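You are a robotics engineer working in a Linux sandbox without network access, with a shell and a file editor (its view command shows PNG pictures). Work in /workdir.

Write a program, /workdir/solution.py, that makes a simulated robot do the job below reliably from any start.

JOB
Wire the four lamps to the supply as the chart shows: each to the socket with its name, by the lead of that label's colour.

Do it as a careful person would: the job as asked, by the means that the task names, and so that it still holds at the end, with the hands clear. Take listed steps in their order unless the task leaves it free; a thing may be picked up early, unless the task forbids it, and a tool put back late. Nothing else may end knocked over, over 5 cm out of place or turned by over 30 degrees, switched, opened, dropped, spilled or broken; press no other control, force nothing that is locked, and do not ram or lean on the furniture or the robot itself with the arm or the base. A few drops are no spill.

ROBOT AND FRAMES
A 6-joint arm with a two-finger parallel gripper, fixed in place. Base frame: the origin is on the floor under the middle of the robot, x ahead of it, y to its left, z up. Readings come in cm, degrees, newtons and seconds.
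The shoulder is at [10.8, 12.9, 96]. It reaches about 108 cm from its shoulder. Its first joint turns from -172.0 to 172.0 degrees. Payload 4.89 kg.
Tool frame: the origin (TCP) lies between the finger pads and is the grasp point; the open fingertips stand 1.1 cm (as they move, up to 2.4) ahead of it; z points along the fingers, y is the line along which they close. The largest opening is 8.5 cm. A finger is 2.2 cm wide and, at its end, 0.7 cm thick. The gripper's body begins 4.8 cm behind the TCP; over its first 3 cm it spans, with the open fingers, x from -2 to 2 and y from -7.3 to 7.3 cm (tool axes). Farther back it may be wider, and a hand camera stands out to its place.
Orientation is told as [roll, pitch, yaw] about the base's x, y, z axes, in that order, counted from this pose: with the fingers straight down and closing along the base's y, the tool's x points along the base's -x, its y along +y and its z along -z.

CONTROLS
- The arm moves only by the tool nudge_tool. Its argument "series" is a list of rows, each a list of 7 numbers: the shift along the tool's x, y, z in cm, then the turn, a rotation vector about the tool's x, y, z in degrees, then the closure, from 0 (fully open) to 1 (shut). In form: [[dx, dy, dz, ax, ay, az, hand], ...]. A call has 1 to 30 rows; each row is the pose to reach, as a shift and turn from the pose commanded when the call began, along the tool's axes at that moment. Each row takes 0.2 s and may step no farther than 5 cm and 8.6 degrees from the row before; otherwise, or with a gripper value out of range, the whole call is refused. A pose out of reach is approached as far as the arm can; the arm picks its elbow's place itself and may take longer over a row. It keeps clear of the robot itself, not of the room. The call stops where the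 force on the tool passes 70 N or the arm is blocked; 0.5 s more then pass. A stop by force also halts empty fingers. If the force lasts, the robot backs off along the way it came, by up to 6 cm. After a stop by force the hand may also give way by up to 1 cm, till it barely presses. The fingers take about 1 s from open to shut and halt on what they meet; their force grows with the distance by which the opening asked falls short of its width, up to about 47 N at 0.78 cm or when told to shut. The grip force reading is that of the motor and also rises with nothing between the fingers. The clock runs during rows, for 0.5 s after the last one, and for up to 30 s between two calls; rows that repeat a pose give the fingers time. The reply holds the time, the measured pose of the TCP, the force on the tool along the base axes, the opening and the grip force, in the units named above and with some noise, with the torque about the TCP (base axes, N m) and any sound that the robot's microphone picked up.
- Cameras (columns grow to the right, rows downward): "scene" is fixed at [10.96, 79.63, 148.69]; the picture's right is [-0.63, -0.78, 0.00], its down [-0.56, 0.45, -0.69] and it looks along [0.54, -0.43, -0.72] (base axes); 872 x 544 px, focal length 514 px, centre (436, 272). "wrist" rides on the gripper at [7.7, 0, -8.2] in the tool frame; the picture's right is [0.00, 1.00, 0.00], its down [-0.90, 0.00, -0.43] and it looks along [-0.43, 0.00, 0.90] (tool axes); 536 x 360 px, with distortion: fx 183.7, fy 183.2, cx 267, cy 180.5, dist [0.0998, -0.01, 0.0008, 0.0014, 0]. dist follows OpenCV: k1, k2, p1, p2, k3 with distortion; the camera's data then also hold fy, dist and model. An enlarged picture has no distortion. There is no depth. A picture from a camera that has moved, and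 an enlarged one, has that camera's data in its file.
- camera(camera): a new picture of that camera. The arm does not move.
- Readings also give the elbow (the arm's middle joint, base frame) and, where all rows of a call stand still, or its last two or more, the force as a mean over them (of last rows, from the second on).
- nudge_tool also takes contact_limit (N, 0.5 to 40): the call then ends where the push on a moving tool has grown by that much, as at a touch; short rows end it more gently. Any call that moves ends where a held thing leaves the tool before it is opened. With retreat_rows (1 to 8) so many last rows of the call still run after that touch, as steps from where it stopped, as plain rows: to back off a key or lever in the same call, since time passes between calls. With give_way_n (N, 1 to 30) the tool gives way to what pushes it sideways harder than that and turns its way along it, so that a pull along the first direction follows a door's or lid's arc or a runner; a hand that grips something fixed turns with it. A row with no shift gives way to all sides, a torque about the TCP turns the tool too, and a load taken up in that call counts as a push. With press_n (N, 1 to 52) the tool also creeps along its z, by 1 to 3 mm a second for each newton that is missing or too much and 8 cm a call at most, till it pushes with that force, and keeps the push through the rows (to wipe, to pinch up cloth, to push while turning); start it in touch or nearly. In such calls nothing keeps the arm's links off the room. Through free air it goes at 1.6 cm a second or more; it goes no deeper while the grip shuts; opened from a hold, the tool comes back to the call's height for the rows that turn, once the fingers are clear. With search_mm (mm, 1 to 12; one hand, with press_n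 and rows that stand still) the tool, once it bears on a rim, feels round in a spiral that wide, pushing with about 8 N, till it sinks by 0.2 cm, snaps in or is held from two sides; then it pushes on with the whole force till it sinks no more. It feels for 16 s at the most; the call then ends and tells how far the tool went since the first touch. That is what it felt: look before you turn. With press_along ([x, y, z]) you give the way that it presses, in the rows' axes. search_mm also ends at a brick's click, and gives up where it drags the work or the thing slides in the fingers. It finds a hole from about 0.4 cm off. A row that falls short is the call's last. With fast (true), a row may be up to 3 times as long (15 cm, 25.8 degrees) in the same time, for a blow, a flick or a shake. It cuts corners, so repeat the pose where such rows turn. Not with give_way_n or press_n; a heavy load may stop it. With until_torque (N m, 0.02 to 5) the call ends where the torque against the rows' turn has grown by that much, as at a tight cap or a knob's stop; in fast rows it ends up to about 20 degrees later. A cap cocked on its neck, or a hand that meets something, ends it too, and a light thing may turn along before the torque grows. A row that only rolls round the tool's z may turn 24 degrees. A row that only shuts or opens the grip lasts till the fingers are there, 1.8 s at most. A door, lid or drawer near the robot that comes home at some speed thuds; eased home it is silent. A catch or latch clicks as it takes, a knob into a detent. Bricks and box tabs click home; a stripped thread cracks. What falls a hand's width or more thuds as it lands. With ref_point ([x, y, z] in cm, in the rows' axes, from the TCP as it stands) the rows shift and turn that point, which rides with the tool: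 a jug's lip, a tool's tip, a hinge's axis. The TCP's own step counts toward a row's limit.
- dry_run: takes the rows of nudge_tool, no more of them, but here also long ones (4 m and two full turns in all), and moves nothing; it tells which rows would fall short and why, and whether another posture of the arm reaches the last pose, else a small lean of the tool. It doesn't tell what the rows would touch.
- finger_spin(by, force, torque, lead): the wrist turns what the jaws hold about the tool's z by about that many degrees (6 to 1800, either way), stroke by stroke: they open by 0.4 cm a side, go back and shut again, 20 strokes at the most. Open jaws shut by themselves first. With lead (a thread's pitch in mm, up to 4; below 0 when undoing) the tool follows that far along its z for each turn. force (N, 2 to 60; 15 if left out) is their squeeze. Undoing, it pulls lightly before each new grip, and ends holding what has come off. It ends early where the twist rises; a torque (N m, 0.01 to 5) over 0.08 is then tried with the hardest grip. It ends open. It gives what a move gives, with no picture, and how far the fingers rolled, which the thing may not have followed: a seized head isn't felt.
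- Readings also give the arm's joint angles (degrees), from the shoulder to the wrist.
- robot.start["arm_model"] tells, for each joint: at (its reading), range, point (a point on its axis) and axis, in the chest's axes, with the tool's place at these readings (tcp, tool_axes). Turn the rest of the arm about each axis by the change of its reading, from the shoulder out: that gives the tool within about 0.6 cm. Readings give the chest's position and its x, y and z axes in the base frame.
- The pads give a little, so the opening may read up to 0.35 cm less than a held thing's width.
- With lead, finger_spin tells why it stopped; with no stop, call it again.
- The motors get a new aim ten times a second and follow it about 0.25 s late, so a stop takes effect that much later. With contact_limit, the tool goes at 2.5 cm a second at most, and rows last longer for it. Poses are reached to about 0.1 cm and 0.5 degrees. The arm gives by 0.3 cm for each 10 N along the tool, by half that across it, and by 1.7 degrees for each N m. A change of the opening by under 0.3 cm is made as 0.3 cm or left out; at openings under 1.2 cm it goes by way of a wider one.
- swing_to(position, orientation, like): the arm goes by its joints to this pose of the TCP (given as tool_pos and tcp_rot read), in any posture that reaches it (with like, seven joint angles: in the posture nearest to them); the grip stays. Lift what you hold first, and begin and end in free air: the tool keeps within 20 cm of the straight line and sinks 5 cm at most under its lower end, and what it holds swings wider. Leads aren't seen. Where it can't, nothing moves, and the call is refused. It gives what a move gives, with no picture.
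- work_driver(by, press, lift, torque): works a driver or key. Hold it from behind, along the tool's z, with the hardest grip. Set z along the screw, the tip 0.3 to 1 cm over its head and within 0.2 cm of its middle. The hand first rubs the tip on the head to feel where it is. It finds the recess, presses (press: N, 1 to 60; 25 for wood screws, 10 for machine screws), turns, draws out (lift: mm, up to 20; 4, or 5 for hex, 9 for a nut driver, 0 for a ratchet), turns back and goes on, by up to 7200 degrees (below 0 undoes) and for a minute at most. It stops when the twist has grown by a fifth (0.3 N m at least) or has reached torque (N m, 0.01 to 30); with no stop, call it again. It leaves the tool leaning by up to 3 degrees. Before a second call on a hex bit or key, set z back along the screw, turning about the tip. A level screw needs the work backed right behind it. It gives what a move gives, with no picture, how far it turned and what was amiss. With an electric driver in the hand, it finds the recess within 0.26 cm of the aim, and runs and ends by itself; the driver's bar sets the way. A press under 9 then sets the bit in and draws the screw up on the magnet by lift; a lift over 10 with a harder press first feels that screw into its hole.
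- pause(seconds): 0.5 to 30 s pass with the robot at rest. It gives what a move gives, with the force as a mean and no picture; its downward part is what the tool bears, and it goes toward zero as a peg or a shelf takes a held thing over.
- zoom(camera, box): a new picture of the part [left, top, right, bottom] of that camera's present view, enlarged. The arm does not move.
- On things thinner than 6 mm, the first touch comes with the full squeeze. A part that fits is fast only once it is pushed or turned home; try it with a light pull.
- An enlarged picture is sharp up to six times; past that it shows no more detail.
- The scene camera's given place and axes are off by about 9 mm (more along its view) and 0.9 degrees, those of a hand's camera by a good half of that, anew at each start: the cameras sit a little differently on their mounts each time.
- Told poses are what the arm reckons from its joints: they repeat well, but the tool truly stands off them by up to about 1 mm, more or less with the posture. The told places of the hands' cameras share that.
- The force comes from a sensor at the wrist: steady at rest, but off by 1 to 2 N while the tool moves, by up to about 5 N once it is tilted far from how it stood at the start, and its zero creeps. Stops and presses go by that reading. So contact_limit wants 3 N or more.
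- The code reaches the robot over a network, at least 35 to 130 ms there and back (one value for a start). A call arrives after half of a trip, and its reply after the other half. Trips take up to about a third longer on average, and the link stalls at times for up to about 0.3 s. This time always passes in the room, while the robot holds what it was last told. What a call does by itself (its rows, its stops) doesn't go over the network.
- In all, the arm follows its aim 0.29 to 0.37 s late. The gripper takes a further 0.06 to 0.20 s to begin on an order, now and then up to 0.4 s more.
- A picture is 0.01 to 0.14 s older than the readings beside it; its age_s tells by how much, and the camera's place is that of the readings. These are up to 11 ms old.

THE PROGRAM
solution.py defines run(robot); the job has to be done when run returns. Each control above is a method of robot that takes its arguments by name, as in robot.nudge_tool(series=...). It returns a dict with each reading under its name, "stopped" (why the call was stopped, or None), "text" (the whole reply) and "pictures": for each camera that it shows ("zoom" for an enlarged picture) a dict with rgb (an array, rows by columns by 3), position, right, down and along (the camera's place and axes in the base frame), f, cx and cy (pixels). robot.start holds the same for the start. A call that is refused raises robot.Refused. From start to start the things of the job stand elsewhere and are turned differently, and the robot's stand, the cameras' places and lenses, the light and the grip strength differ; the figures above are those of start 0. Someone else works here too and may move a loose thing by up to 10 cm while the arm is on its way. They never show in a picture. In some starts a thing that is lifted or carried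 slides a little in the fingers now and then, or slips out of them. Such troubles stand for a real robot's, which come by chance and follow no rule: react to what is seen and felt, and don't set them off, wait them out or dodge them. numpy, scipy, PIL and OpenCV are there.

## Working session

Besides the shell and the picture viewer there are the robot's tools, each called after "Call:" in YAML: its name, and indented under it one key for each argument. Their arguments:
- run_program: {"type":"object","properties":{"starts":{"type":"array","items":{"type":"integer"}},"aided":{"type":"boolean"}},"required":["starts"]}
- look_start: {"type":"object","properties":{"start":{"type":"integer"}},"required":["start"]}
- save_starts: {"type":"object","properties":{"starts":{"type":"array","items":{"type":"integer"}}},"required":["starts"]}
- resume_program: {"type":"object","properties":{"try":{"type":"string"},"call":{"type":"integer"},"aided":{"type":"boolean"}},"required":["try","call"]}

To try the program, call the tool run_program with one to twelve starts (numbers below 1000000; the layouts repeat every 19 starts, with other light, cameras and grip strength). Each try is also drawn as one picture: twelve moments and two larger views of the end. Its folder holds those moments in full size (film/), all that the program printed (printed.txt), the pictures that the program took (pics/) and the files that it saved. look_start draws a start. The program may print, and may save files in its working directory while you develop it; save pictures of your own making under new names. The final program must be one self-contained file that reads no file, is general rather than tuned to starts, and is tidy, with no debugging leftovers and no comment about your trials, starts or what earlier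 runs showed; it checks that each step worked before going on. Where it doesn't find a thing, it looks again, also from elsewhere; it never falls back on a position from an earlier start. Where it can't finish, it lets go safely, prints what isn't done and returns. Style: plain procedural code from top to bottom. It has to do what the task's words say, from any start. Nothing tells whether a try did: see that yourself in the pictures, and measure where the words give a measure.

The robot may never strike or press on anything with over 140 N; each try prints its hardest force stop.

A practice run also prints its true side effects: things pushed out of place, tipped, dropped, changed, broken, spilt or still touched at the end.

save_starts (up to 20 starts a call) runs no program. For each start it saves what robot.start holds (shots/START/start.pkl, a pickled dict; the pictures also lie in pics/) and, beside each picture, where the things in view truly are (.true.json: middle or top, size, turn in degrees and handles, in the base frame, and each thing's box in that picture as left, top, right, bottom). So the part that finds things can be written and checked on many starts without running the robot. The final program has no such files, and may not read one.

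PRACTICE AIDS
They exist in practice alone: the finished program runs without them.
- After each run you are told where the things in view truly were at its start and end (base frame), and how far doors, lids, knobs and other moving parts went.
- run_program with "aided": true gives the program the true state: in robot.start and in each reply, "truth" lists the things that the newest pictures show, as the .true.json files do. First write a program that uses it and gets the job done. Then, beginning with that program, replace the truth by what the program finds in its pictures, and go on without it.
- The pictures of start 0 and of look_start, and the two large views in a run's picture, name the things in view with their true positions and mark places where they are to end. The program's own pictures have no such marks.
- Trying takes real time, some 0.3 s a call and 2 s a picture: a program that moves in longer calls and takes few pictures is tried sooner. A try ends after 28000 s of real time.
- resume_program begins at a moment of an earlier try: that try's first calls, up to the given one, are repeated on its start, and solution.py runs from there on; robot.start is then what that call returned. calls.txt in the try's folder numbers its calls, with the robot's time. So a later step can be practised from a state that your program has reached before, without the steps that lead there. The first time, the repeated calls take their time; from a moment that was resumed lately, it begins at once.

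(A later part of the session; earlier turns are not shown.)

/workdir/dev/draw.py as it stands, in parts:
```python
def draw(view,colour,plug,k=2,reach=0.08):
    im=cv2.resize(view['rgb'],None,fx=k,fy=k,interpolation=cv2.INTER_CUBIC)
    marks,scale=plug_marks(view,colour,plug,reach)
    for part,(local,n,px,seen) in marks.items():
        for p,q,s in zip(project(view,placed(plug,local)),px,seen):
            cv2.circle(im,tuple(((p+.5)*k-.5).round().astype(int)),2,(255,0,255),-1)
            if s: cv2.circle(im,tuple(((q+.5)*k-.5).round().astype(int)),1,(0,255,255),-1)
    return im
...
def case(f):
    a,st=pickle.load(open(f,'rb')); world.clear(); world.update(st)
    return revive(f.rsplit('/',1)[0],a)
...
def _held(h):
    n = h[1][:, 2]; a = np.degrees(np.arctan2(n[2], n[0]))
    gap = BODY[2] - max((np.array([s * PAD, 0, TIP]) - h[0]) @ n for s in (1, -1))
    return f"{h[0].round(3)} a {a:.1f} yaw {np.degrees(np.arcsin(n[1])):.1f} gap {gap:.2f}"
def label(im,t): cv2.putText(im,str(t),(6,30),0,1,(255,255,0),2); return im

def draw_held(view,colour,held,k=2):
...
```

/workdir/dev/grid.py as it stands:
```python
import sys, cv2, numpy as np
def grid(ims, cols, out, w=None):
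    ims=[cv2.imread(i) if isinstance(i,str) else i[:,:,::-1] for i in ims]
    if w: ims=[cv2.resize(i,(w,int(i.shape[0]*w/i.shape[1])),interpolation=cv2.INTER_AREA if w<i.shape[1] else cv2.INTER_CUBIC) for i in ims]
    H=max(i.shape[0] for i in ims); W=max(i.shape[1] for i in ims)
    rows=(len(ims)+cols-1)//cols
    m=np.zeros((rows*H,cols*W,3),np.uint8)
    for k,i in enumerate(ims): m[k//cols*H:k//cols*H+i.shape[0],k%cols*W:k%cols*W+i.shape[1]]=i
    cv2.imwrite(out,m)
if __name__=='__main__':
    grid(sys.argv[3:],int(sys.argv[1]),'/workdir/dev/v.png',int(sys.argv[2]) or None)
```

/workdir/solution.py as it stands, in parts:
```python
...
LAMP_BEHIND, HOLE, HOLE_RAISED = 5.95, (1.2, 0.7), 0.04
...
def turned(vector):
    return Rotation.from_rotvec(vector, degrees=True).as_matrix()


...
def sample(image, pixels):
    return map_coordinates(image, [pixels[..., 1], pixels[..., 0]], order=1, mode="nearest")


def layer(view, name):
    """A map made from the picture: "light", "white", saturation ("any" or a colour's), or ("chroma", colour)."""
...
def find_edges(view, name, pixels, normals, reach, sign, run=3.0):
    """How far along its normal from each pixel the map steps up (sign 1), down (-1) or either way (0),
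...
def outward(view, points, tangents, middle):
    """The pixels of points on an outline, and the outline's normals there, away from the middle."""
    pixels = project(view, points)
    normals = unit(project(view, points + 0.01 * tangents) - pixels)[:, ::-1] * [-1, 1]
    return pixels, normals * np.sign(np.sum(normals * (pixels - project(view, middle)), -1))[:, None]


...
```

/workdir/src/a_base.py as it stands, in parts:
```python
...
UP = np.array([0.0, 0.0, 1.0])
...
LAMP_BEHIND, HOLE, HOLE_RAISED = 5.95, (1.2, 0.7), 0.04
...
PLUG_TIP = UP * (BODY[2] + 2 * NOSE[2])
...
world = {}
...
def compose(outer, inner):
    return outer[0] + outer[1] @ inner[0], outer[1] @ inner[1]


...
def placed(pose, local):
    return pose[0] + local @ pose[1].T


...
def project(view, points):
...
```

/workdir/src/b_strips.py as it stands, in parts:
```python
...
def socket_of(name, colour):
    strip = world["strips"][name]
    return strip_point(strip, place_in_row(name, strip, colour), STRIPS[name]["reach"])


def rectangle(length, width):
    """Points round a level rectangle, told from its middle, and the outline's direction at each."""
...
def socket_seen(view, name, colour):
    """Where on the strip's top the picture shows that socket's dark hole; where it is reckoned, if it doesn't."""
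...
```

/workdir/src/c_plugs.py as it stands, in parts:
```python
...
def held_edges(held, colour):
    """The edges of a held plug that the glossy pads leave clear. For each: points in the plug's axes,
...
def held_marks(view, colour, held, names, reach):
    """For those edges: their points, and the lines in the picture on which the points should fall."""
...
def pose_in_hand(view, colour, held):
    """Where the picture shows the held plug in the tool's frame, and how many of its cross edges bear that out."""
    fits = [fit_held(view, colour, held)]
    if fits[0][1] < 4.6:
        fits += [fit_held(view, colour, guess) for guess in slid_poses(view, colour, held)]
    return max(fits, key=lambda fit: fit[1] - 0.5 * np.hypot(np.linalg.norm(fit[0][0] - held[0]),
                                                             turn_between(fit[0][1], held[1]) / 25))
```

```bash
cd /workdir; cat runs/018_start8/printed.txt | cut -c1-230; cat runs/018_start8/calls.txt | cut -c1-200; ls runs/018_start8 runs/018_start8/pics
```

```text
The supply and the lamps were not found.
Not done: the red lead is not in its supply socket.
Not done: the red lead is not in its lamp socket.
Not done: the yellow lead is not in its supply socket.
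Not done: the yellow lead is not in its lamp socket.
Not done: the green lead is not in its supply socket.
Not done: the green lead is not in its lamp socket.
Not done: the blue lead is not in its supply socket.
Not done: the blue lead is not in its lamp socket.
1 0.1 s zoom
2 2.9 s nudge_tool
3 3.0 s zoom
4 6.5 s nudge_tool
5 6.5 s zoom
6 9.9 s nudge_tool
7 10.0 s zoom
8 13.3 s nudge_tool
9 13.4 s zoom
10 13.5 s zoom
11 17.0 s nudge_tool
12 17.1 s zoom
13 20.6 s nudge_tool
14 20.7 s zoom
15 24.0 s nudge_tool
16 24.1 s zoom
17 27.4 s nudge_tool
18 27.5 s zoom
19 27.6 s zoom
20 28.1 s zoom
21 28.5 s zoom
22 29.0 s zoom
23 29.4 s zoom
24 29.8 s zoom
25 30.2 s zoom
26 33.6 s nudge_tool
27 33.7 s zoom
28 36.2 s nudge_tool
29 36.3 s zoom
30 39.7 s nudge_tool
31 39.8 s zoom
32 44.3 s nudge_tool
33 44.4 s zoom
34 46.9 s nudge_tool
35 47.0 s zoom
runs/018_start8:
calls.txt
film
film.png
pics
printed.txt
solution.py

runs/018_start8/pics:
000_scene.json
000_scene.png
000_wrist.json
000_wrist.png
001_zoom.json
001_zoom.png
003_zoom.json
003_zoom.png
006_zoom.json
006_zoom.png
008_zoom.json
008_zoom.png
011_zoom.json
011_zoom.png
012_zoom.json
012_zoom.png
014_zoom.json
014_zoom.png
017_zoom.json
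017_zoom.png
019_zoom.json
019_zoom.png
022_zoom.json
022_zoom.png
023_zoom.json
023_zoom.png
024_zoom.json
024_zoom.png
025_zoom.json
025_zoom.png
026_zoom.json
026_zoom.png
027_zoom.json
027_zoom.png
028_zoom.json
028_zoom.png
029_zoom.json
029_zoom.png
032_zoom.json
032_zoom.png
034_zoom.json
034_zoom.png
037_zoom.json
037_zoom.png
039_zoom.json
039_zoom.png
042_zoom.json
042_zoom.png
```

```bash
cd /workdir; cat dev/holes.py; cat dev/load.py dev/draw.py; grep -h "socket_seen" runs/018_start*/printed.txt | wc -l; for s in 0 2 4 6 7; do echo start $s; grep "socket_seen\|press ->\|connect ====\|take_aim" runs/018_start$s/printed.txt | cut -c1-130 | awk '/connect/{print} /socket_seen/{ss=$0} /take_aim/{ta=$0} /press/{sub(/.*socket_seen -> /,"",ss); sub(/.*take_aim -> /,"",ta); print "   ", $0, ss, ta}'; done
```

```text
exec(open('/workdir/dev/load.py').read()); exec(open('dev/draw.py').read())
ims=[]
for run in sys.argv[1:]:
  for f in sorted(glob.glob(f'runs/{run}/d*_socket_seen.pkl')):
    v,name,col=case(f); n=int(f.split('/d')[-1][:4])
    h0=case(f.replace('socket_seen','pose_in_hand'))[2]; h,b=pose_in_hand(v,col,h0)
    m=socket_seen(v,name,col); im,o=draw_held(v,col,h,1); print(n,(m-socket_of(name,col))@world['board'],_held(h),round(b,1),{k:x for k,x in o.items() if isinstance(k,str)})
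    plug=compose(v['tool'],h)
    k=2.6; c=(project(v,m)+project(v,placed(plug,PLUG_TIP)))/2
    M=np.array([[k,0,320-k*c[0]],[0,k,120-k*c[1]]]); im=cv2.warpAffine(v['rgb'],M,(640,300),flags=cv2.INTER_CUBIC)
    pts=list(project(v,m+rectangle(*HOLE)[0]@world['board'].T))
    E=held_edges(h,col); sc=v["f"][0] / np.linalg.norm(plug[0] - v["at"])
    for nm,(local,nn,px) in held_marks(v,col,h,E,0.06).items(): pts+=list(project(v,placed(plug,local))+nn*sc*sc*E[nm][2])
    for p in pts: cv2.circle(im,tuple((M@np.r_[p,1]).round().astype(int)),2,(255,0,255),-1)
    ims.append(label(im,n))
grid(ims[:12],3,'dev/v.png',640)
import glob, pickle, json, sys, time
sys.path.insert(0,'/workdir/dev')
from grid import grid
exec(compile(''.join(open(f).read() for f in sorted(glob.glob('/workdir/src/*.py'))),'sol','exec'))
np.set_printoptions(precision=2,suppress=True,linewidth=200)
def draw(view,colour,plug,k=2,reach=0.08):
    im=cv2.resize(view['rgb'],None,fx=k,fy=k,interpolation=cv2.INTER_CUBIC)
    marks,scale=plug_marks(view,colour,plug,reach)
    for part,(local,n,px,seen) in marks.items():
        for p,q,s in zip(project(view,placed(plug,local)),px,seen):
            cv2.circle(im,tuple(((p+.5)*k-.5).round().astype(int)),2,(255,0,255),-1)
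            if s: cv2.circle(im,tuple(((q+.5)*k-.5).round().astype(int)),1,(0,255,255),-1)
    return im
def tell(plug):
    n=plug[1][:,2]; return f"{plug[0].round(2)} az {azimuth(n):.1f} down {-np.degrees(np.arcsin(n[2])):.1f} roll {np.degrees(np.arctan2(abs(plug[1][2,0]),abs(plug[1][2,1]))):.1f}"
_IDX={}
def revive(run,a):
    if isinstance(a,dict) and 'id' in a and 'axes' in a:
        if run not in _IDX: _IDX[run]=[(f,json.load(open(f))) for f in sorted(glob.glob(f"{run}/pics/*_zoom.json"))]
        at=compose(a['tool'],(EYE,EYE_AXES))[0] if 'tool' in a else a['at']
        f=min(_IDX[run],key=lambda e:np.linalg.norm(at-e[1]['position'])+abs(e[1]['f']-a['f'][0])+abs(e[1]['cx']-a['c'][0])+abs(e[1]['cy']-a['c'][1]))[0][:-4]+'png'
        return {**a,'rgb':cv2.imread(f)[:,:,::-1].copy(),'maps':{}}
    if isinstance(a,(list,tuple)): return type(a)(revive(run,b) for b in a)
    return a
def case(f):
    a,st=pickle.load(open(f,'rb')); world.clear(); world.update(st)
    return revive(f.rsplit('/',1)[0],a)
def _uv(p): return ((p - world['origin']) @ world['board']).round(2)
def _plug(p):
    n = p[1][:, 2] @ world['board']
    return f"{_uv(p[0])} head {(azimuth(n) + 270) % 360 - 180:.0f} down {-np.degrees(np.arcsin(n[2])):.0f} roll {np.degrees(np.arctan2(abs(p[1][2, 0]), abs(p[1][2, 1]))):.0f}"
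def _held(h):
    n = h[1][:, 2]; a = np.degrees(np.arctan2(n[2], n[0]))
    gap = BODY[2] - max((np.array([s * PAD, 0, TIP]) - h[0]) @ n for s in (1, -1))
    return f"{h[0].round(3)} a {a:.1f} yaw {np.degrees(np.arcsin(n[1])):.1f} gap {gap:.2f}"
def label(im,t): cv2.putText(im,str(t),(6,30),0,1,(255,255,0),2); return im

def draw_held(view,colour,held,k=2):
    im=cv2.resize(view['rgb'],None,fx=k,fy=k,interpolation=cv2.INTER_CUBIC)
    plug=compose(view['tool'],held); scale=view["f"][0] / np.linalg.norm(plug[0] - view["at"]); out={}
    E=held_edges(held,colour)
    for name,(local,n,px) in held_marks(view,colour,held,E,0.06).items():
        r=E[name][2]*scale; pr=project(view,placed(plug,local))
        out[name]=round(float(np.median(np.sum((px-pr)*n,-1))),3) if len(local) else None
        for p,q in zip(pr+n*scale*r,px+n*scale*r):
            cv2.circle(im,tuple(((p+.5)*k-.5).round().astype(int)),3,(255,0,255),-1)
            cv2.circle(im,tuple(((q+.5)*k-.5).round().astype(int)),1,(0,255,255),-1)
    return im,out
72
start 0
[  13   21.4] connect ======= lamp red
    [  62  115.9] press -> True 0.14  [-0.06 -0.01  0.  ]  [-0.57  0.03  2.27] a 54.3 yaw -0.1 gap 0.19 tip [0.77 0.02 4.13] 
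[  66  128.8] connect ======= lamp green
    [ 117  223.2] press -> True -0.02  [-0.07 -0.03  0.  ]  [-0.37  0.03  2.13] a 59.8 yaw -0.3 gap 0.30 tip [0.78 0.02 4.12] 
[ 121  236.1] connect ======= supply red
    [ 173  330.7] press -> False 0.99  [0. 0. 0.]  [-0.22  0.03  2.39] a 41.0 yaw 0.3 gap 0.28 tip [1.51 0.04 3.9 ] (1.8s)
    [ 187  349.4] press -> False 0.99  [0. 0. 0.]  [-0.1   0.03  2.26] a 38.8 yaw 0.1 gap 0.26 tip [1.69 0.03 3.7 ] (1.9s)
    [ 202  369.7] press -> False 1.02  [0. 0. 0.]  [-0.17  0.02  2.32] a 42.8 yaw -0.2 gap 0.29 tip [1.51 0.02 3.88] (2.0s)
    [ 218  391.6] press -> False 0.98  [0. 0. 0.]  [-0.08  0.03  2.21] a 38.8 yaw -0.0 gap 0.24 tip [1.71 0.02 3.65] (1.8s)
    [ 236  417.1] press -> False 1.01  [0. 0. 0.]  [-0.1   0.03  2.24] a 38.9 yaw -0.0 gap 0.24 tip [1.69 0.02 3.68] (1.8s)
    [ 251  437.2] press -> False 0.96  [0. 0. 0.]  [-0.11  0.03  2.25] a 38.6 yaw -0.1 gap 0.24 tip [1.69 0.02 3.68] (1.7s)
    [ 265  455.7] press -> False 1.00  [0. 0. 0.]  [-0.26  0.04  2.45] a 40.6 yaw 0.3 gap 0.28 tip [1.48 0.05 3.95] (1.8s)
    [ 282  478.1] press -> True -0.01  [0. 0. 0.]  [-0.21  0.03  2.34] a 41.1 yaw -0.1 gap 0.25 tip [1.52 0.02 3.85] (1.7s)
[ 286  493.4] connect ======= supply green
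    [ 316  546.4] press -> False 1.00  [0. 0. 0.]  [-0.3   0.04  2.24] a 52.8 yaw 0.2 gap 0.30 tip [1.08 0.04 4.07] (1.3s)
    [ 334  569.6] press -> True -0.02  [ 0.01 -0.08  0.  ]  [-0.33  0.04  2.28] a 52.5 yaw 0.4 gap 0.31 tip [1.07 0.06 4.1 ] (1.1s)
[ 338  585.1] connect ======= supply yellow
    [ 389  678.5] press -> True 0.00  [0. 0. 0.]  [-0.54  0.04  2.19] a 59.8 yaw 0.2 gap 0.27 tip [0.62 0.04 4.17] 
[ 393  693.5] connect ======= lamp yellow
    [ 451  836.7] press -> True -0.01  [-0.06 -0.13  0.  ]  [-0.21  0.03  2.09] a 55.6 yaw 0.1 gap 0.28 tip [1.09 0.03 3.99] 
[ 455  857.3] connect ======= supply blue
    [ 485  917.9] press -> False 0.98  [0. 0. 0.]  [0.01 0.02 2.1 ] a 35.0 yaw -0.0 gap 0.22 tip [1.89 0.02 3.42] (1.4s)
    [ 500  937.1] press -> False 1.03  [0. 0. 0.]  [0.1  0.03 1.91] a 34.4 yaw 0.1 gap 0.18 tip [1.99 0.04 3.21] (1.2s)
    [ 515  956.4] press -> False 1.06  [0. 0. 0.]  [0.04 0.03 2.  ] a 34.7 yaw 0.1 gap 0.19 tip [1.93 0.04 3.31] (1.3s)
start 2
[  13   19.0] connect ======= lamp red
    [  70  127.2] press -> True 0.00  [ 0.02 -0.02  0.  ]  [-0.59  0.    2.2 ] a 56.6 yaw -0.1 gap 0.17 tip [ 0.68 -0.    4.12] (1.8s)
[  74  140.2] connect ======= lamp green
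    [ 137  261.0] press -> False 0.90  [0.03 0.01 0.  ]  [-0.91 -0.02  2.49] a 58.8 yaw -0.3 gap 0.31 tip [ 0.28 -0.03  4.46] 
    [ 153  279.9] press -> False 0.91  [0.01 0.01 0.  ]  [-0.92 -0.02  2.48] a 59.0 yaw -0.4 gap 0.30 tip [ 0.27 -0.03  4.45] 
    [ 168  297.4] press -> False 0.91  [0.02 0.02 0.  ]  [-0.93 -0.01  2.48] a 59.6 yaw -0.1 gap 0.32 tip [ 0.24 -0.02  4.46] 
    [ 185  317.9] press -> False 1.03  [0.06 0.05 0.  ]  [-0.93 -0.01  2.49] a 59.5 yaw -0.2 gap 0.32 tip [ 0.24 -0.02  4.47] 
    [ 205  342.2] press -> True 0.01  [ 0.03 -0.    0.  ]  [-0.85  0.    2.47] a 55.4 yaw -0.2 gap 0.23 tip [ 0.45 -0.01  4.36] 
[ 209  355.3] connect ======= supply red
    [ 261  446.5] press -> True 0.01  [-0.05 -0.    0.  ]  [-0.13 -0.    2.03] a 54.6 yaw -0.1 gap 0.26 tip [ 1.2 -0.   3.9] 
[ 265  461.5] connect ======= supply green
    [ 297  519.1] press -> False 0.97  [0. 0. 0.]  [-0.11  0.01  2.22] a 35.1 yaw 0.3 gap 0.19 tip [1.77 0.02 3.54] (1.9s)
    [ 316  543.7] press -> False 0.27  [-0.01 -0.14  0.  ]  [-0.29  0.    2.49] a 36.4 yaw 0.2 gap 0.22 tip [1.56 0.01 3.85] (1.5s)
    [ 327  557.9] press -> False -0.57  [-0.01 -0.14  0.  ]  [-0.29  0.    2.49] a 36.4 yaw 0.2 gap 0.22 tip [1.56 0.01 3.85] (1.5s)
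[ 331  565.3] connect ======= supply yellow
[ 382  600.5] connect ======= supply yellow
[ 424  627.8] connect ======= lamp yellow
[ 472  660.6] connect ======= lamp yellow
[ 523  696.3] connect ======= supply blue
[ 553  711.3] connect ======= supply blue
[ 583  726.2] connect ======= lamp blue
[ 613  741.2] connect ======= lamp blue
[ 643  756.2] connect ======= supply yellow
[ 694  791.9] connect ======= lamp yellow
[ 733  816.0] connect ======= supply blue
[ 763  830.9] connect ======= lamp blue
[ 796  849.5] connect ======= lamp red
[ 861  918.7] connect ======= lamp green
start 4
[  13   18.7] connect ======= lamp red
    [  46   80.3] press -> True 0.14  [-0.07 -0.12  0.  ]  [-0.6   0.03  2.21] a 59.6 yaw 0.3 gap 0.25 tip [0.57 0.04 4.2 ] (2.0s)
[  50   93.3] connect ======= lamp green
    [  84  149.7] press -> True -0.01  [-0.09 -0.1   0.  ]  [-0.2   0.03  2.42] a 44.4 yaw 0.2 gap 0.36 tip [1.44 0.04 4.02] 
[  88  162.5] connect ======= supply red
    [ 120  214.8] press -> False 1.01  [0. 0. 0.]  [-0.11  0.03  2.22] a 35.3 yaw 0.1 gap 0.19 tip [1.77 0.04 3.55] 
    [ 134  230.0] press -> False 1.00  [0. 0. 0.]  [-0.05  0.04  2.09] a 35.2 yaw 0.2 gap 0.17 tip [1.83 0.04 3.42] 
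    [ 148  245.3] press -> False 0.98  [0. 0. 0.]  [-0.06  0.03  2.1 ] a 35.0 yaw 0.2 gap 0.16 tip [1.83 0.04 3.42] 
    [ 163  265.1] press -> False 1.00  [0. 0. 0.]  [-0.1   0.04  2.19] a 34.9 yaw 0.3 gap 0.18 tip [1.79 0.05 3.5 ] (1.9s)
    [ 177  280.0] press -> False 0.98  [0. 0. 0.]  [-0.08  0.04  2.14] a 34.9 yaw 0.2 gap 0.17 tip [1.8  0.04 3.46] 
    [ 195  304.5] press -> False 1.00  [0. 0. 0.]  [-0.03  0.04  2.03] a 34.8 yaw 0.3 gap 0.15 tip [1.86 0.05 3.35] (1.8s)
    [ 209  322.1] press -> False 0.99  [0. 0. 0.]  [-0.05  0.04  2.07] a 34.2 yaw 0.3 gap 0.14 tip [1.85 0.05 3.36] (1.7s)
    [ 225  343.0] press -> False 1.00  [0. 0. 0.]  [-0.1   0.04  2.16] a 34.4 yaw 0.4 gap 0.16 tip [1.8  0.05 3.46] (2.2s)
    [ 258  412.5] press -> False 1.00  [0. 0. 0.]  [-0.21  0.03  1.96] a 60.4 yaw 0.2 gap 0.24 tip [0.92 0.04 3.96] 
    [ 272  427.7] press -> False 1.00  [0. 0. 0.]  [-0.2   0.04  1.92] a 60.5 yaw 0.6 gap 0.22 tip [0.94 0.06 3.92] 
    [ 290  447.6] press -> True -0.03  [-0.04 -0.14  0.  ]  [-0.21  0.04  1.93] a 60.1 yaw 0.6 gap 0.22 tip [0.93 0.06 3.93] 
[ 294  462.5] connect ======= supply green
    [ 324  512.2] press -> False 1.02  [-0.01 -0.2   0.  ]  [-0.17  0.03  2.32] a 44.5 yaw 0.3 gap 0.32 tip [1.48 0.04 3.94] (1.5s)
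    [ 343  534.8] press -> True 0.03  [-0.05 -0.16  0.  ]  [-0.17  0.03  2.31] a 43.0 yaw 0.2 gap 0.29 tip [1.51 0.04 3.88] 
[ 347  549.8] connect ======= supply yellow
    [ 378  606.0] press -> False 1.03  [-0.06 -0.22  0.  ]  [-0.28  0.02  2.48] a 44.1 yaw -0.1 gap 0.34 tip [1.37 0.02 4.08] (1.4s)
    [ 402  637.2] press -> True -0.11  [-0.08 -0.2   0.  ]  [-0.29  0.03  2.57] a 37.1 yaw 0.3 gap 0.27 tip [1.54 0.04 3.95] (1.2s)
[ 406  652.8] connect ======= lamp yellow
    [ 440  725.4] press -> True 0.06  [-0.09 -0.15  0.  ]  [-0.52  0.02  2.24] a 54.7 yaw -0.2 gap 0.21 tip [0.81 0.02 4.11] 
[ 444  745.7] connect ======= supply blue
    [ 475  804.8] press -> False 1.01  [-0.03 -0.2   0.  ]  [-0.2   0.03  2.35] a 44.4 yaw 0.1 gap 0.32 tip [1.45 0.03 3.96] (1.6s)
    [ 493  827.5] press -> True 0.04  [-0.03 -0.2   0.  ]  [-0.17  0.02  2.33] a 40.0 yaw -0.1 gap 0.27 tip [1.6  0.02 3.81] (1.5s)
[ 497  842.6] connect ======= lamp blue
    [ 531  916.5] press -> True 0.03  [-0.08 -0.04  0.  ]  [-0.38  0.02  2.3 ] a 51.4 yaw 0.0 gap 0.28 tip [1.05 0.02 4.1 ] 
start 6
[  11   15.8] connect ======= lamp red
    [  68  125.9] press -> True 0.00  [0.04 0.1  0.  ]  [-0.39 -0.02  2.47] a 46.8 yaw -0.3 gap 0.30 tip [ 1.18 -0.04  4.14] 
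[  72  139.2] connect ======= lamp green
    [ 109  202.4] press -> True -0.01  [0.06 0.1  0.  ]  [-0.55 -0.02  2.42] a 49.6 yaw -0.1 gap 0.22 tip [ 0.94 -0.02  4.17] 
[ 113  215.9] connect ======= supply red
    [ 178  332.0] press -> True 0.00  [-0.03  0.06  0.  ]  [-0.1  -0.02  2.  ] a 57.2 yaw 0.1 gap 0.29 tip [ 1.14 -0.02  3.93] 
[ 182  347.0] connect ======= supply green
    [ 215  402.4] press -> True 0.09  [-0.01 -0.03  0.  ]  [-0.47 -0.01  2.24] a 53.4 yaw -0.1 gap 0.21 tip [ 0.9  -0.01  4.08] (1.8s)
[ 219  417.5] connect ======= supply yellow
    [ 255  487.1] press -> False 0.98  [0. 0. 0.]  [-0.19 -0.01  2.19] a 38.5 yaw 0.0 gap 0.15 tip [ 1.61 -0.01  3.63] 
    [ 274  512.7] press -> True 0.07  [-0.01 -0.06  0.  ]  [-0.25 -0.01  2.35] a 44.2 yaw -0.0 gap 0.28 tip [ 1.4  -0.01  3.96] (1.6s)
[ 278  527.9] connect ======= lamp yellow
    [ 314  604.6] press -> True 0.09  [0.08 0.17 0.  ]  [-0.51 -0.03  2.44] a 51.0 yaw -0.2 gap 0.30 tip [ 0.94 -0.04  4.23] 
[ 318  624.9] connect ======= supply blue
    [ 369  718.8] press -> True -0.00  [0.01 0.   0.  ]  [-0.59 -0.    2.18] a 59.0 yaw -0.1 gap 0.21 tip [ 0.6  -0.01  4.15] 
[ 373  734.3] connect ======= lamp blue
    [ 410  813.8] press -> True 0.01  [0.03 0.03 0.  ]  [-0.56 -0.02  2.44] a 51.0 yaw -0.4 gap 0.26 tip [ 0.89 -0.04  4.22] (1.3s)
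start 7
[  13   19.4] connect ======= lamp red
    [  65  117.9] press -> True 0.01  [ 0.06 -0.13  0.  ]  [-0.51 -0.04  2.19] a 59.3 yaw -0.5 gap 0.27 tip [ 0.66 -0.06  4.17] 
[  69  130.8] connect ======= lamp green
    [ 121  229.8] press -> True 0.03  [ 0.04 -0.07  0.  ]  [-0.43 -0.03  2.09] a 62.9 yaw -0.2 gap 0.30 tip [ 0.62 -0.04  4.14] 
[ 125  242.6] connect ======= supply red
    [ 160  307.5] press -> True 0.02  [-0.04 -0.05  0.  ]  [-0.45 -0.03  2.27] a 52.8 yaw -0.6 gap 0.23 tip [ 0.94 -0.05  4.1 ] (1.8s)
[ 164  323.0] connect ======= supply green
    [ 196  376.9] press -> False 0.99  [-0.01 -0.27  0.  ]  [-0.2  -0.01  2.27] a 44.9 yaw 0.7 gap 0.26 tip [1.43 0.01 3.89] (1.9s)
    [ 210  394.2] press -> False 1.00  [-0.01 -0.27  0.  ]  [-0.23 -0.01  2.31] a 44.7 yaw 0.6 gap 0.27 tip [1.4  0.01 3.93] (1.9s)
    [ 224  411.3] press -> False 0.98  [-0.01 -0.23  0.  ]  [-0.23 -0.02  2.3 ] a 44.5 yaw 0.5 gap 0.26 tip [1.41 0.01 3.92] (1.6s)
    [ 242  435.9] press -> True 0.02  [ 0.   -0.33  0.  ]  [-0.19 -0.02  2.24] a 44.5 yaw 0.3 gap 0.24 tip [ 1.45 -0.01  3.85] (1.7s)
[ 246  451.1] connect ======= supply yellow
    [ 296  542.0] press -> True -0.02  [-0.03 -0.02  0.  ]  [-0.57 -0.03  2.24] a 59.9 yaw -0.3 gap 0.30 tip [ 0.58 -0.04  4.23] 
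[ 300  557.0] connect ======= lamp yellow
    [ 336  636.4] press -> True 0.01  [0.06 0.02 0.  ]  [-0.28 -0.03  2.19] a 47.2 yaw 0.1 gap 0.19 tip [ 1.28 -0.03  3.88] 
[ 340  649.6] connect ======= supply blue
    [ 371  710.9] press -> False 0.98  [0. 0. 0.]  [-0.5  -0.02  2.15] a 59.0 yaw 0.2 gap 0.24 tip [ 0.68 -0.01  4.13] 
    [ 385  727.9] press -> False 0.99  [0. 0. 0.]  [-0.49 -0.01  2.12] a 59.0 yaw 0.2 gap 0.22 tip [ 0.69 -0.01  4.1 ] 
    [ 399  743.6] press -> False 1.01  [-0.   -0.17  0.  ]  [-0.5  -0.02  2.14] a 59.0 yaw 0.1 gap 0.23 tip [ 0.68 -0.01  4.12] 
    [ 419  770.0] press -> True 0.01  [-0.01 -0.18  0.  ]  [-0.49 -0.01  2.12] a 58.8 yaw 0.2 gap 0.21 tip [ 0.7  -0.01  4.08] (1.1s)
[ 423  785.0] connect ======= lamp blue
    [ 455  857.3] press -> False 0.99  [ 0.08 -0.15  0.  ]  [-0.49 -0.03  2.17] a 59.8 yaw -0.7 gap 0.28 tip [ 0.67 -0.06  4.16] (1.8s)
    [ 473  880.9] press -> True 0.01  [-0.02 -0.19  0.  ]  [-0.53 -0.03  2.18] a 59.0 yaw -0.6 gap 0.25 tip [ 0.66 -0.06  4.15] (1.7s)
```

```bash
cd /workdir; cat > dev/holes2.py <<'EOF'
exec(open('/workdir/dev/load.py').read()); exec(open('dev/draw.py').read())
ims=[]
for spec in sys.argv[1:]:
    run,n=spec.split(':'); f=f'runs/{run}/d{int(n):04d}_socket_seen.pkl'
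    v,name,col=case(f)
    h0=case(f.replace('socket_seen','pose_in_hand'))[2]; h,b=pose_in_hand(v,col,h0)
    m=socket_seen(v,name,col); im,o=draw_held(v,col,h,1); print(spec,(m-socket_of(name,col))@world['board'],_held(h),round(b,1),{k:x for k,x in o.items() if isinstance(k,str)})
    plug=compose(v['tool'],h)
    k=2.6; c=(project(v,m)+project(v,placed(plug,PLUG_TIP)))/2
    M=np.array([[k,0,320-k*c[0]],[0,k,150-k*c[1]]]); im=cv2.warpAffine(v['rgb'],M,(640,300),flags=cv2.INTER_CUBIC)
    im=(255*(im/255.)**0.6).astype(np.uint8)
    pts=list(project(v,m+0.04*UP+rectangle(*HOLE)[0]@world['board'].T))
    E=held_edges(h,col); sc=v["f"][0] / np.linalg.norm(plug[0] - v["at"])
    for nm,(local,nn,px) in held_marks(v,col,h,E,0.06).items(): pts+=list(project(v,placed(plug,local))+nn*sc*sc*E[nm][2])
    for p in pts: cv2.circle(im,tuple((M@np.r_[p,1]).round().astype(int)),1,(255,0,255),-1)
    ims.append(label(im,spec[4:]))
grid(ims[:12],3,'dev/v.png',640)
EOF
grep "socket_seen" runs/018_start7/printed.txt | cut -c1-70;grep "socket_seen" runs/018_start4/printed.txt | cut -c1-70; grep "socket_seen" runs/018_start2/printed.txt | cut -c1-70
```

```text
[  54  102.7] socket_seen -> [ 0.06 -0.13  0.  ] 
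[ 110  214.2] socket_seen -> [ 0.04 -0.07  0.  ] 
[ 149  290.7] socket_seen -> [-0.04 -0.05  0.  ] 
[ 188  364.1] socket_seen -> [-0.01 -0.27  0.  ] 
[ 204  384.9] socket_seen -> [-0.01 -0.27  0.  ] 
[ 218  402.2] socket_seen -> [-0.01 -0.23  0.  ] 
[ 232  420.6] socket_seen -> [ 0.   -0.33  0.  ] 
[ 287  530.2] socket_seen -> [-0.03 -0.02  0.  ] 
[ 325  620.8] socket_seen -> [0.06 0.02 0.  ] 
[ 365  703.1] socket_seen -> [0. 0. 0.] 
[ 379  719.5] socket_seen -> [0. 0. 0.] 
[ 393  735.8] socket_seen -> [-0.   -0.17  0.  ] 
[ 407  752.0] socket_seen -> [-0.01 -0.18  0.  ] 
[ 448  846.3] socket_seen -> [ 0.08 -0.15  0.  ] 
[ 463  866.3] socket_seen -> [-0.02 -0.19  0.  ] 
[  37   67.0] socket_seen -> [-0.07 -0.12  0.  ] 
[  74  136.8] socket_seen -> [-0.09 -0.1   0.  ] 
[ 112  203.9] socket_seen -> [0. 0. 0.] 
[ 127  220.9] socket_seen -> [0. 0. 0.] 
[ 141  236.2] socket_seen -> [0. 0. 0.] 
[ 156  254.1] socket_seen -> [0. 0. 0.] 
[ 171  272.6] socket_seen -> [0. 0. 0.] 
[ 185  288.9] socket_seen -> [0. 0. 0.] 
[ 203  313.3] socket_seen -> [0. 0. 0.] 
[ 217  330.4] socket_seen -> [0. 0. 0.] 
[ 252  405.1] socket_seen -> [0. 0. 0.] 
[ 265  418.6] socket_seen -> [0. 0. 0.] 
[ 280  435.1] socket_seen -> [-0.04 -0.14  0.  ] 
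[ 318  503.6] socket_seen -> [-0.01 -0.2   0.  ] 
[ 332  520.2] socket_seen -> [-0.05 -0.16  0.  ] 
[ 371  595.9] socket_seen -> [-0.06 -0.22  0.  ] 
[ 385  613.0] socket_seen -> [-0.08 -0.2   0.  ] 
[ 431  714.2] socket_seen -> [-0.09 -0.15  0.  ] 
[ 468  794.4] socket_seen -> [-0.03 -0.2   0.  ] 
[ 483  813.5] socket_seen -> [-0.03 -0.2   0.  ] 
[ 522  904.7] socket_seen -> [-0.08 -0.04  0.  ] 
[  60  112.4] socket_seen -> [ 0.02 -0.02  0.  ] 
[ 127  246.3] socket_seen -> [0.03 0.01 0.  ] 
[ 145  268.7] socket_seen -> [0.01 0.01 0.  ] 
[ 161  287.8] socket_seen -> [0.02 0.02 0.  ] 
[ 176  305.1] socket_seen -> [0.06 0.05 0.  ] 
[ 193  325.6] socket_seen -> [ 0.03 -0.    0.  ] 
[ 250  431.4] socket_seen -> [-0.05 -0.    0.  ] 
[ 289  506.4] socket_seen -> [0. 0. 0.] 
[ 305  528.1] socket_seen -> [-0.01 -0.14  0.  ] 
```

```bash
cd /workdir; python3 dev/holes2.py 018_start0:162 018_start0:310 018_start0:379 018_start0:479 018_start7:365 018_start7:393 018_start7:188 018_start7:448 018_start4:252 018_start4:280 018_start2:127 018_start2:193
```

```text
018_start0:162 [0. 0. 0.] [-0.33  0.03  2.61] a 41.0 yaw 0.3 gap 0.34 3.7 {'tip': -0.003, 'front': 0.034, 'rear': -0.001, 'root': 0.029, 'end': -0.003}
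018_start0:310 [0. 0. 0.] [-0.38  0.04  2.39] a 52.8 yaw 0.2 gap 0.37 4.4 {'tip': -0.002, 'front': 0.028, 'rear': -0.008, 'root': 0.002, 'end': 0.001}
018_start0:379 [0. 0. 0.] [-0.56  0.04  2.24] a 59.8 yaw 0.2 gap 0.30 4.8 {'tip': -0.003, 'front': 0.014, 'rear': -0.001, 'root': 0.004, 'end': -0.002}
018_start0:479 [0. 0. 0.] [-0.17  0.03  2.47] a 35.0 yaw -0.0 gap 0.28 4.4 {'tip': -0.002, 'front': 0.002, 'rear': -0.003, 'root': 0.027, 'end': -0.004}
018_start7:365 [0. 0. 0.] [-0.57 -0.02  2.27] a 59.0 yaw 0.2 gap 0.30 4.6 {'tip': -0.005, 'front': 0.021, 'rear': -0.004, 'root': 0.001, 'end': 0.002}
018_start7:393 [-0.   -0.17  0.  ] [-0.57 -0.02  2.26] a 59.0 yaw 0.1 gap 0.29 4.6 {'tip': -0.006, 'front': 0.02, 'rear': -0.007, 'root': 0.001, 'end': 0.002}
018_start7:188 [-0.01 -0.27  0.  ] [-0.29 -0.01  2.44] a 44.9 yaw 0.7 gap 0.32 4.3 {'tip': -0.002, 'front': 0.031, 'rear': 0.002, 'root': 0.006, 'end': -0.004}
018_start7:448 [ 0.08 -0.15  0.  ] [-0.52 -0.04  2.23] a 59.8 yaw -0.7 gap 0.32 4.3 {'tip': -0.018, 'front': 0.005, 'rear': -0.0, 'root': 0.023, 'end': -0.003}
018_start4:252 [0. 0. 0.] [-0.21  0.03  1.95] a 60.4 yaw 0.2 gap 0.23 4.8 {'tip': -0.001, 'front': 0.006, 'rear': 0.005, 'root': 0.013, 'end': -0.005}
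018_start4:280 [-0.04 -0.14  0.  ] [-0.21  0.04  1.93] a 60.1 yaw 0.6 gap 0.21 4.8 {'tip': -0.002, 'front': 0.006, 'rear': 0.006, 'root': 0.012, 'end': -0.005}
018_start2:127 [0.03 0.01 0.  ] [-0.89 -0.02  2.46] a 58.8 yaw -0.3 gap 0.29 4.8 {'tip': -0.02, 'front': 0.003, 'rear': -0.003, 'root': -0.001, 'end': 0.004}
018_start2:193 [ 0.03 -0.    0.  ] [-0.86  0.    2.48] a 55.4 yaw -0.2 gap 0.23 4.7 {'tip': -0.01, 'front': -0.001, 'rear': 0.001, 'root': -0.0, 'end': -0.0}
```

View /workdir/dev/v.png

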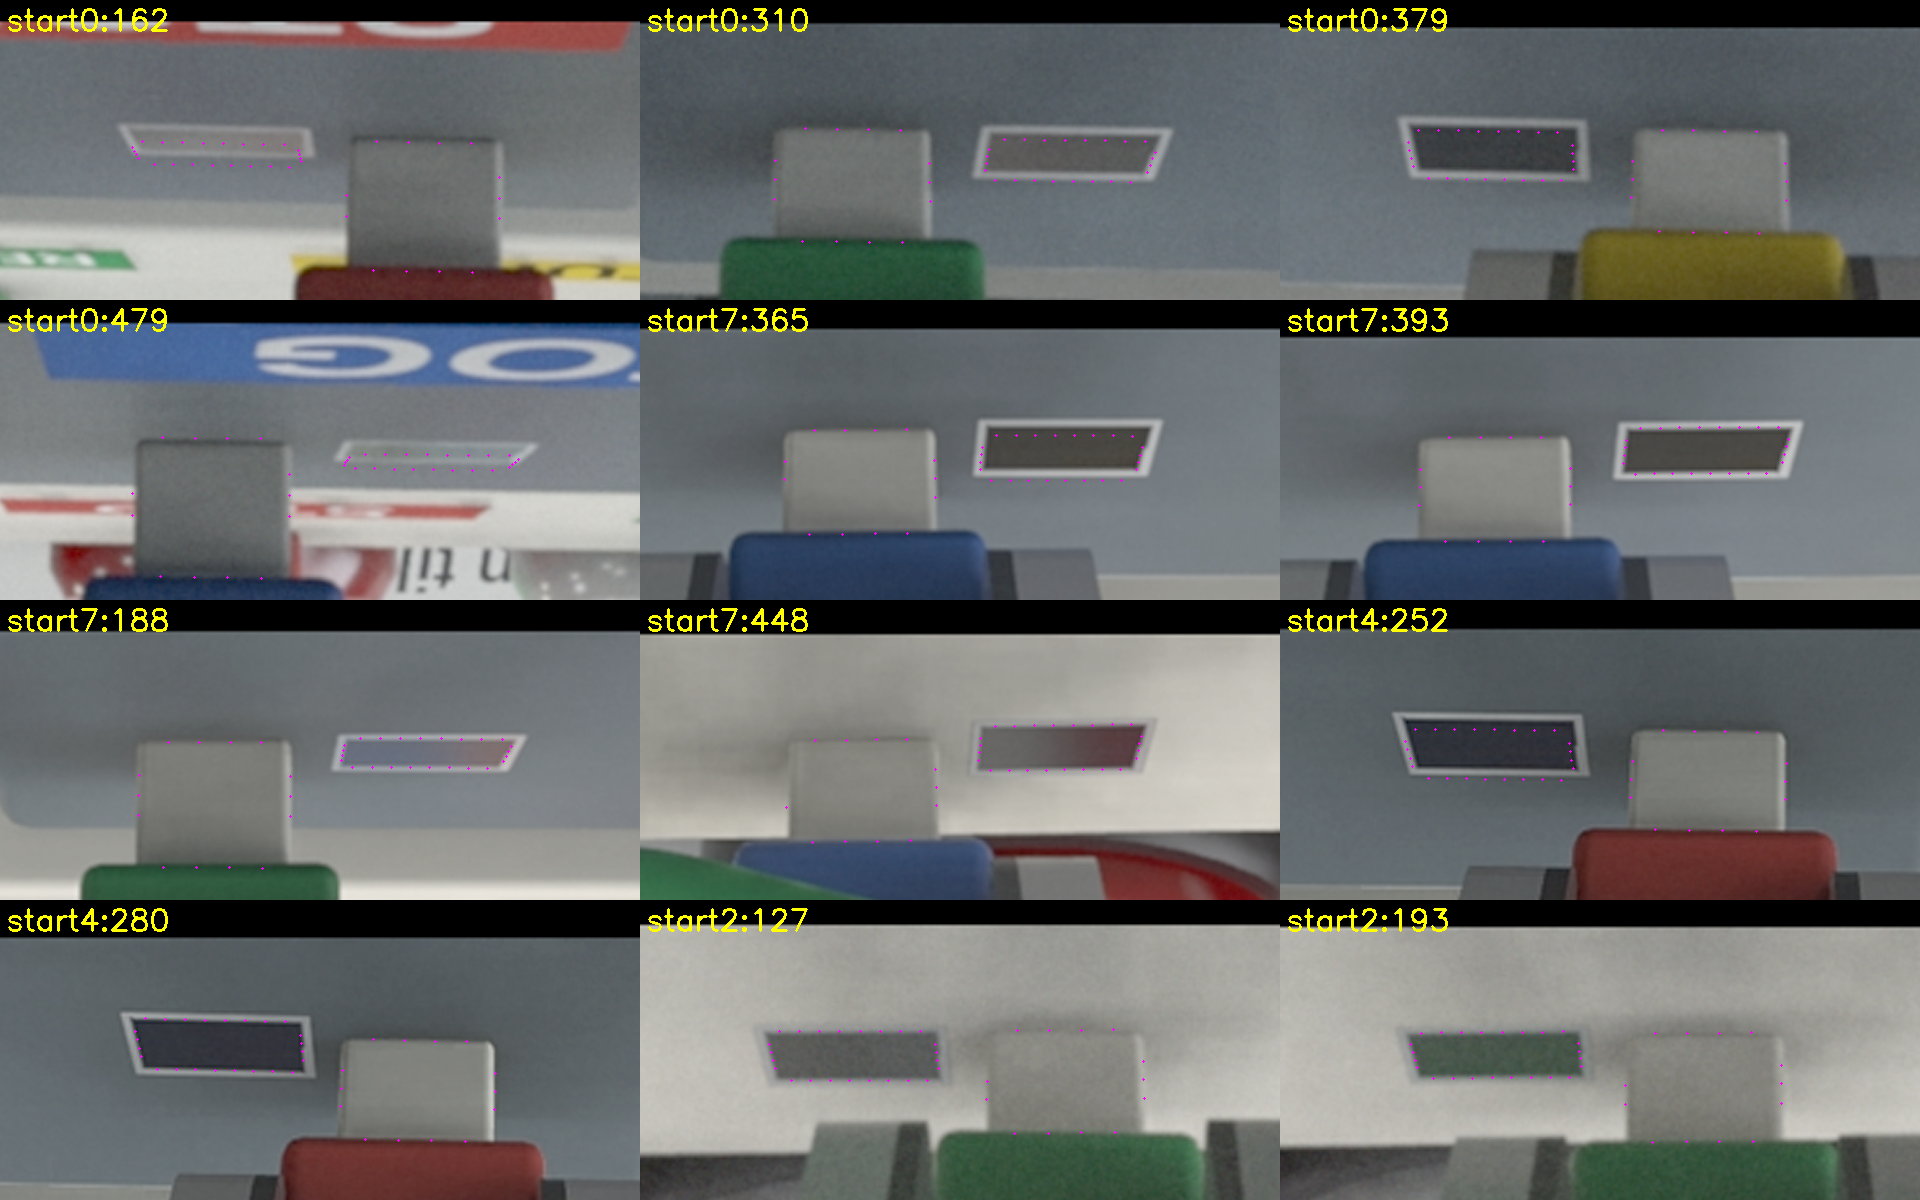

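```bash
cd /workdir; grep -l search_mm dev/*.py runs/*/solution.py; cat > /tmp/t.py <<'EOF'
exec(open('/workdir/dev/load.py').read())
for spec in ['018_start7:365','018_start7:393','018_start4:252','018_start0:310','018_start2:127']:
    run,n=spec.split(':'); view,name,colour=case(f'runs/{run}/d{int(n):04d}_socket_seen.pkl')
    local, tangents = (part @ turned(UP * world["strips"][name]["yaw"]).T for part in rectangle(*HOLE))
    local, reckoned = local + HOLE_RAISED * UP, socket_of(name, colour)
    scale, light = view["f"][0] / np.linalg.norm(reckoned - view["at"]), layer(view, "light")
    places = reckoned + np.array(list(product(np.arange(-0.4, 0.41, 0.04), np.arange(-0.4, 0.41, 0.04), [0])))
    inner, outer = (sample(light, project(view, places[:, None] + size * local)) for size in (0.8, 1.15))
    sc=np.mean((outer - inner) / (outer + inner + 10), 1)
    middle = places[np.argmax(sc)]
    print(spec,scale,(middle-reckoned)@world['board'],sc.max())
    pixels, normals = outward(view, middle + local, tangents, middle)
    offset, steep = find_edges(view, "light", pixels, normals, 0.04 * scale, 1, 0.04 * scale)
    print(offset,steep)
    Bd=world['board']
    for ax,r in ((0,0.9),(1,0.7)):
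        t=np.arange(-r,r+.01,0.04); print(ax,sample(light,project(view,middle+0.04*UP+np.outer(t,Bd[:,ax]))).round().astype(int))
EOF
python3 /tmp/t.py
```

```text
dev/e7.py
runs/010_start0/solution.pyTraceback (most recent call last):
  File "/tmp/t.py", line 3, in <module>
    run,n=spec.split(':'); view,name,colour=case(f'runs/{run}/d{int(n):04d}_socket_seen.pkl')
                                            ^^^^
NameError: name 'case' is not defined. Did you mean: 'False'?
```

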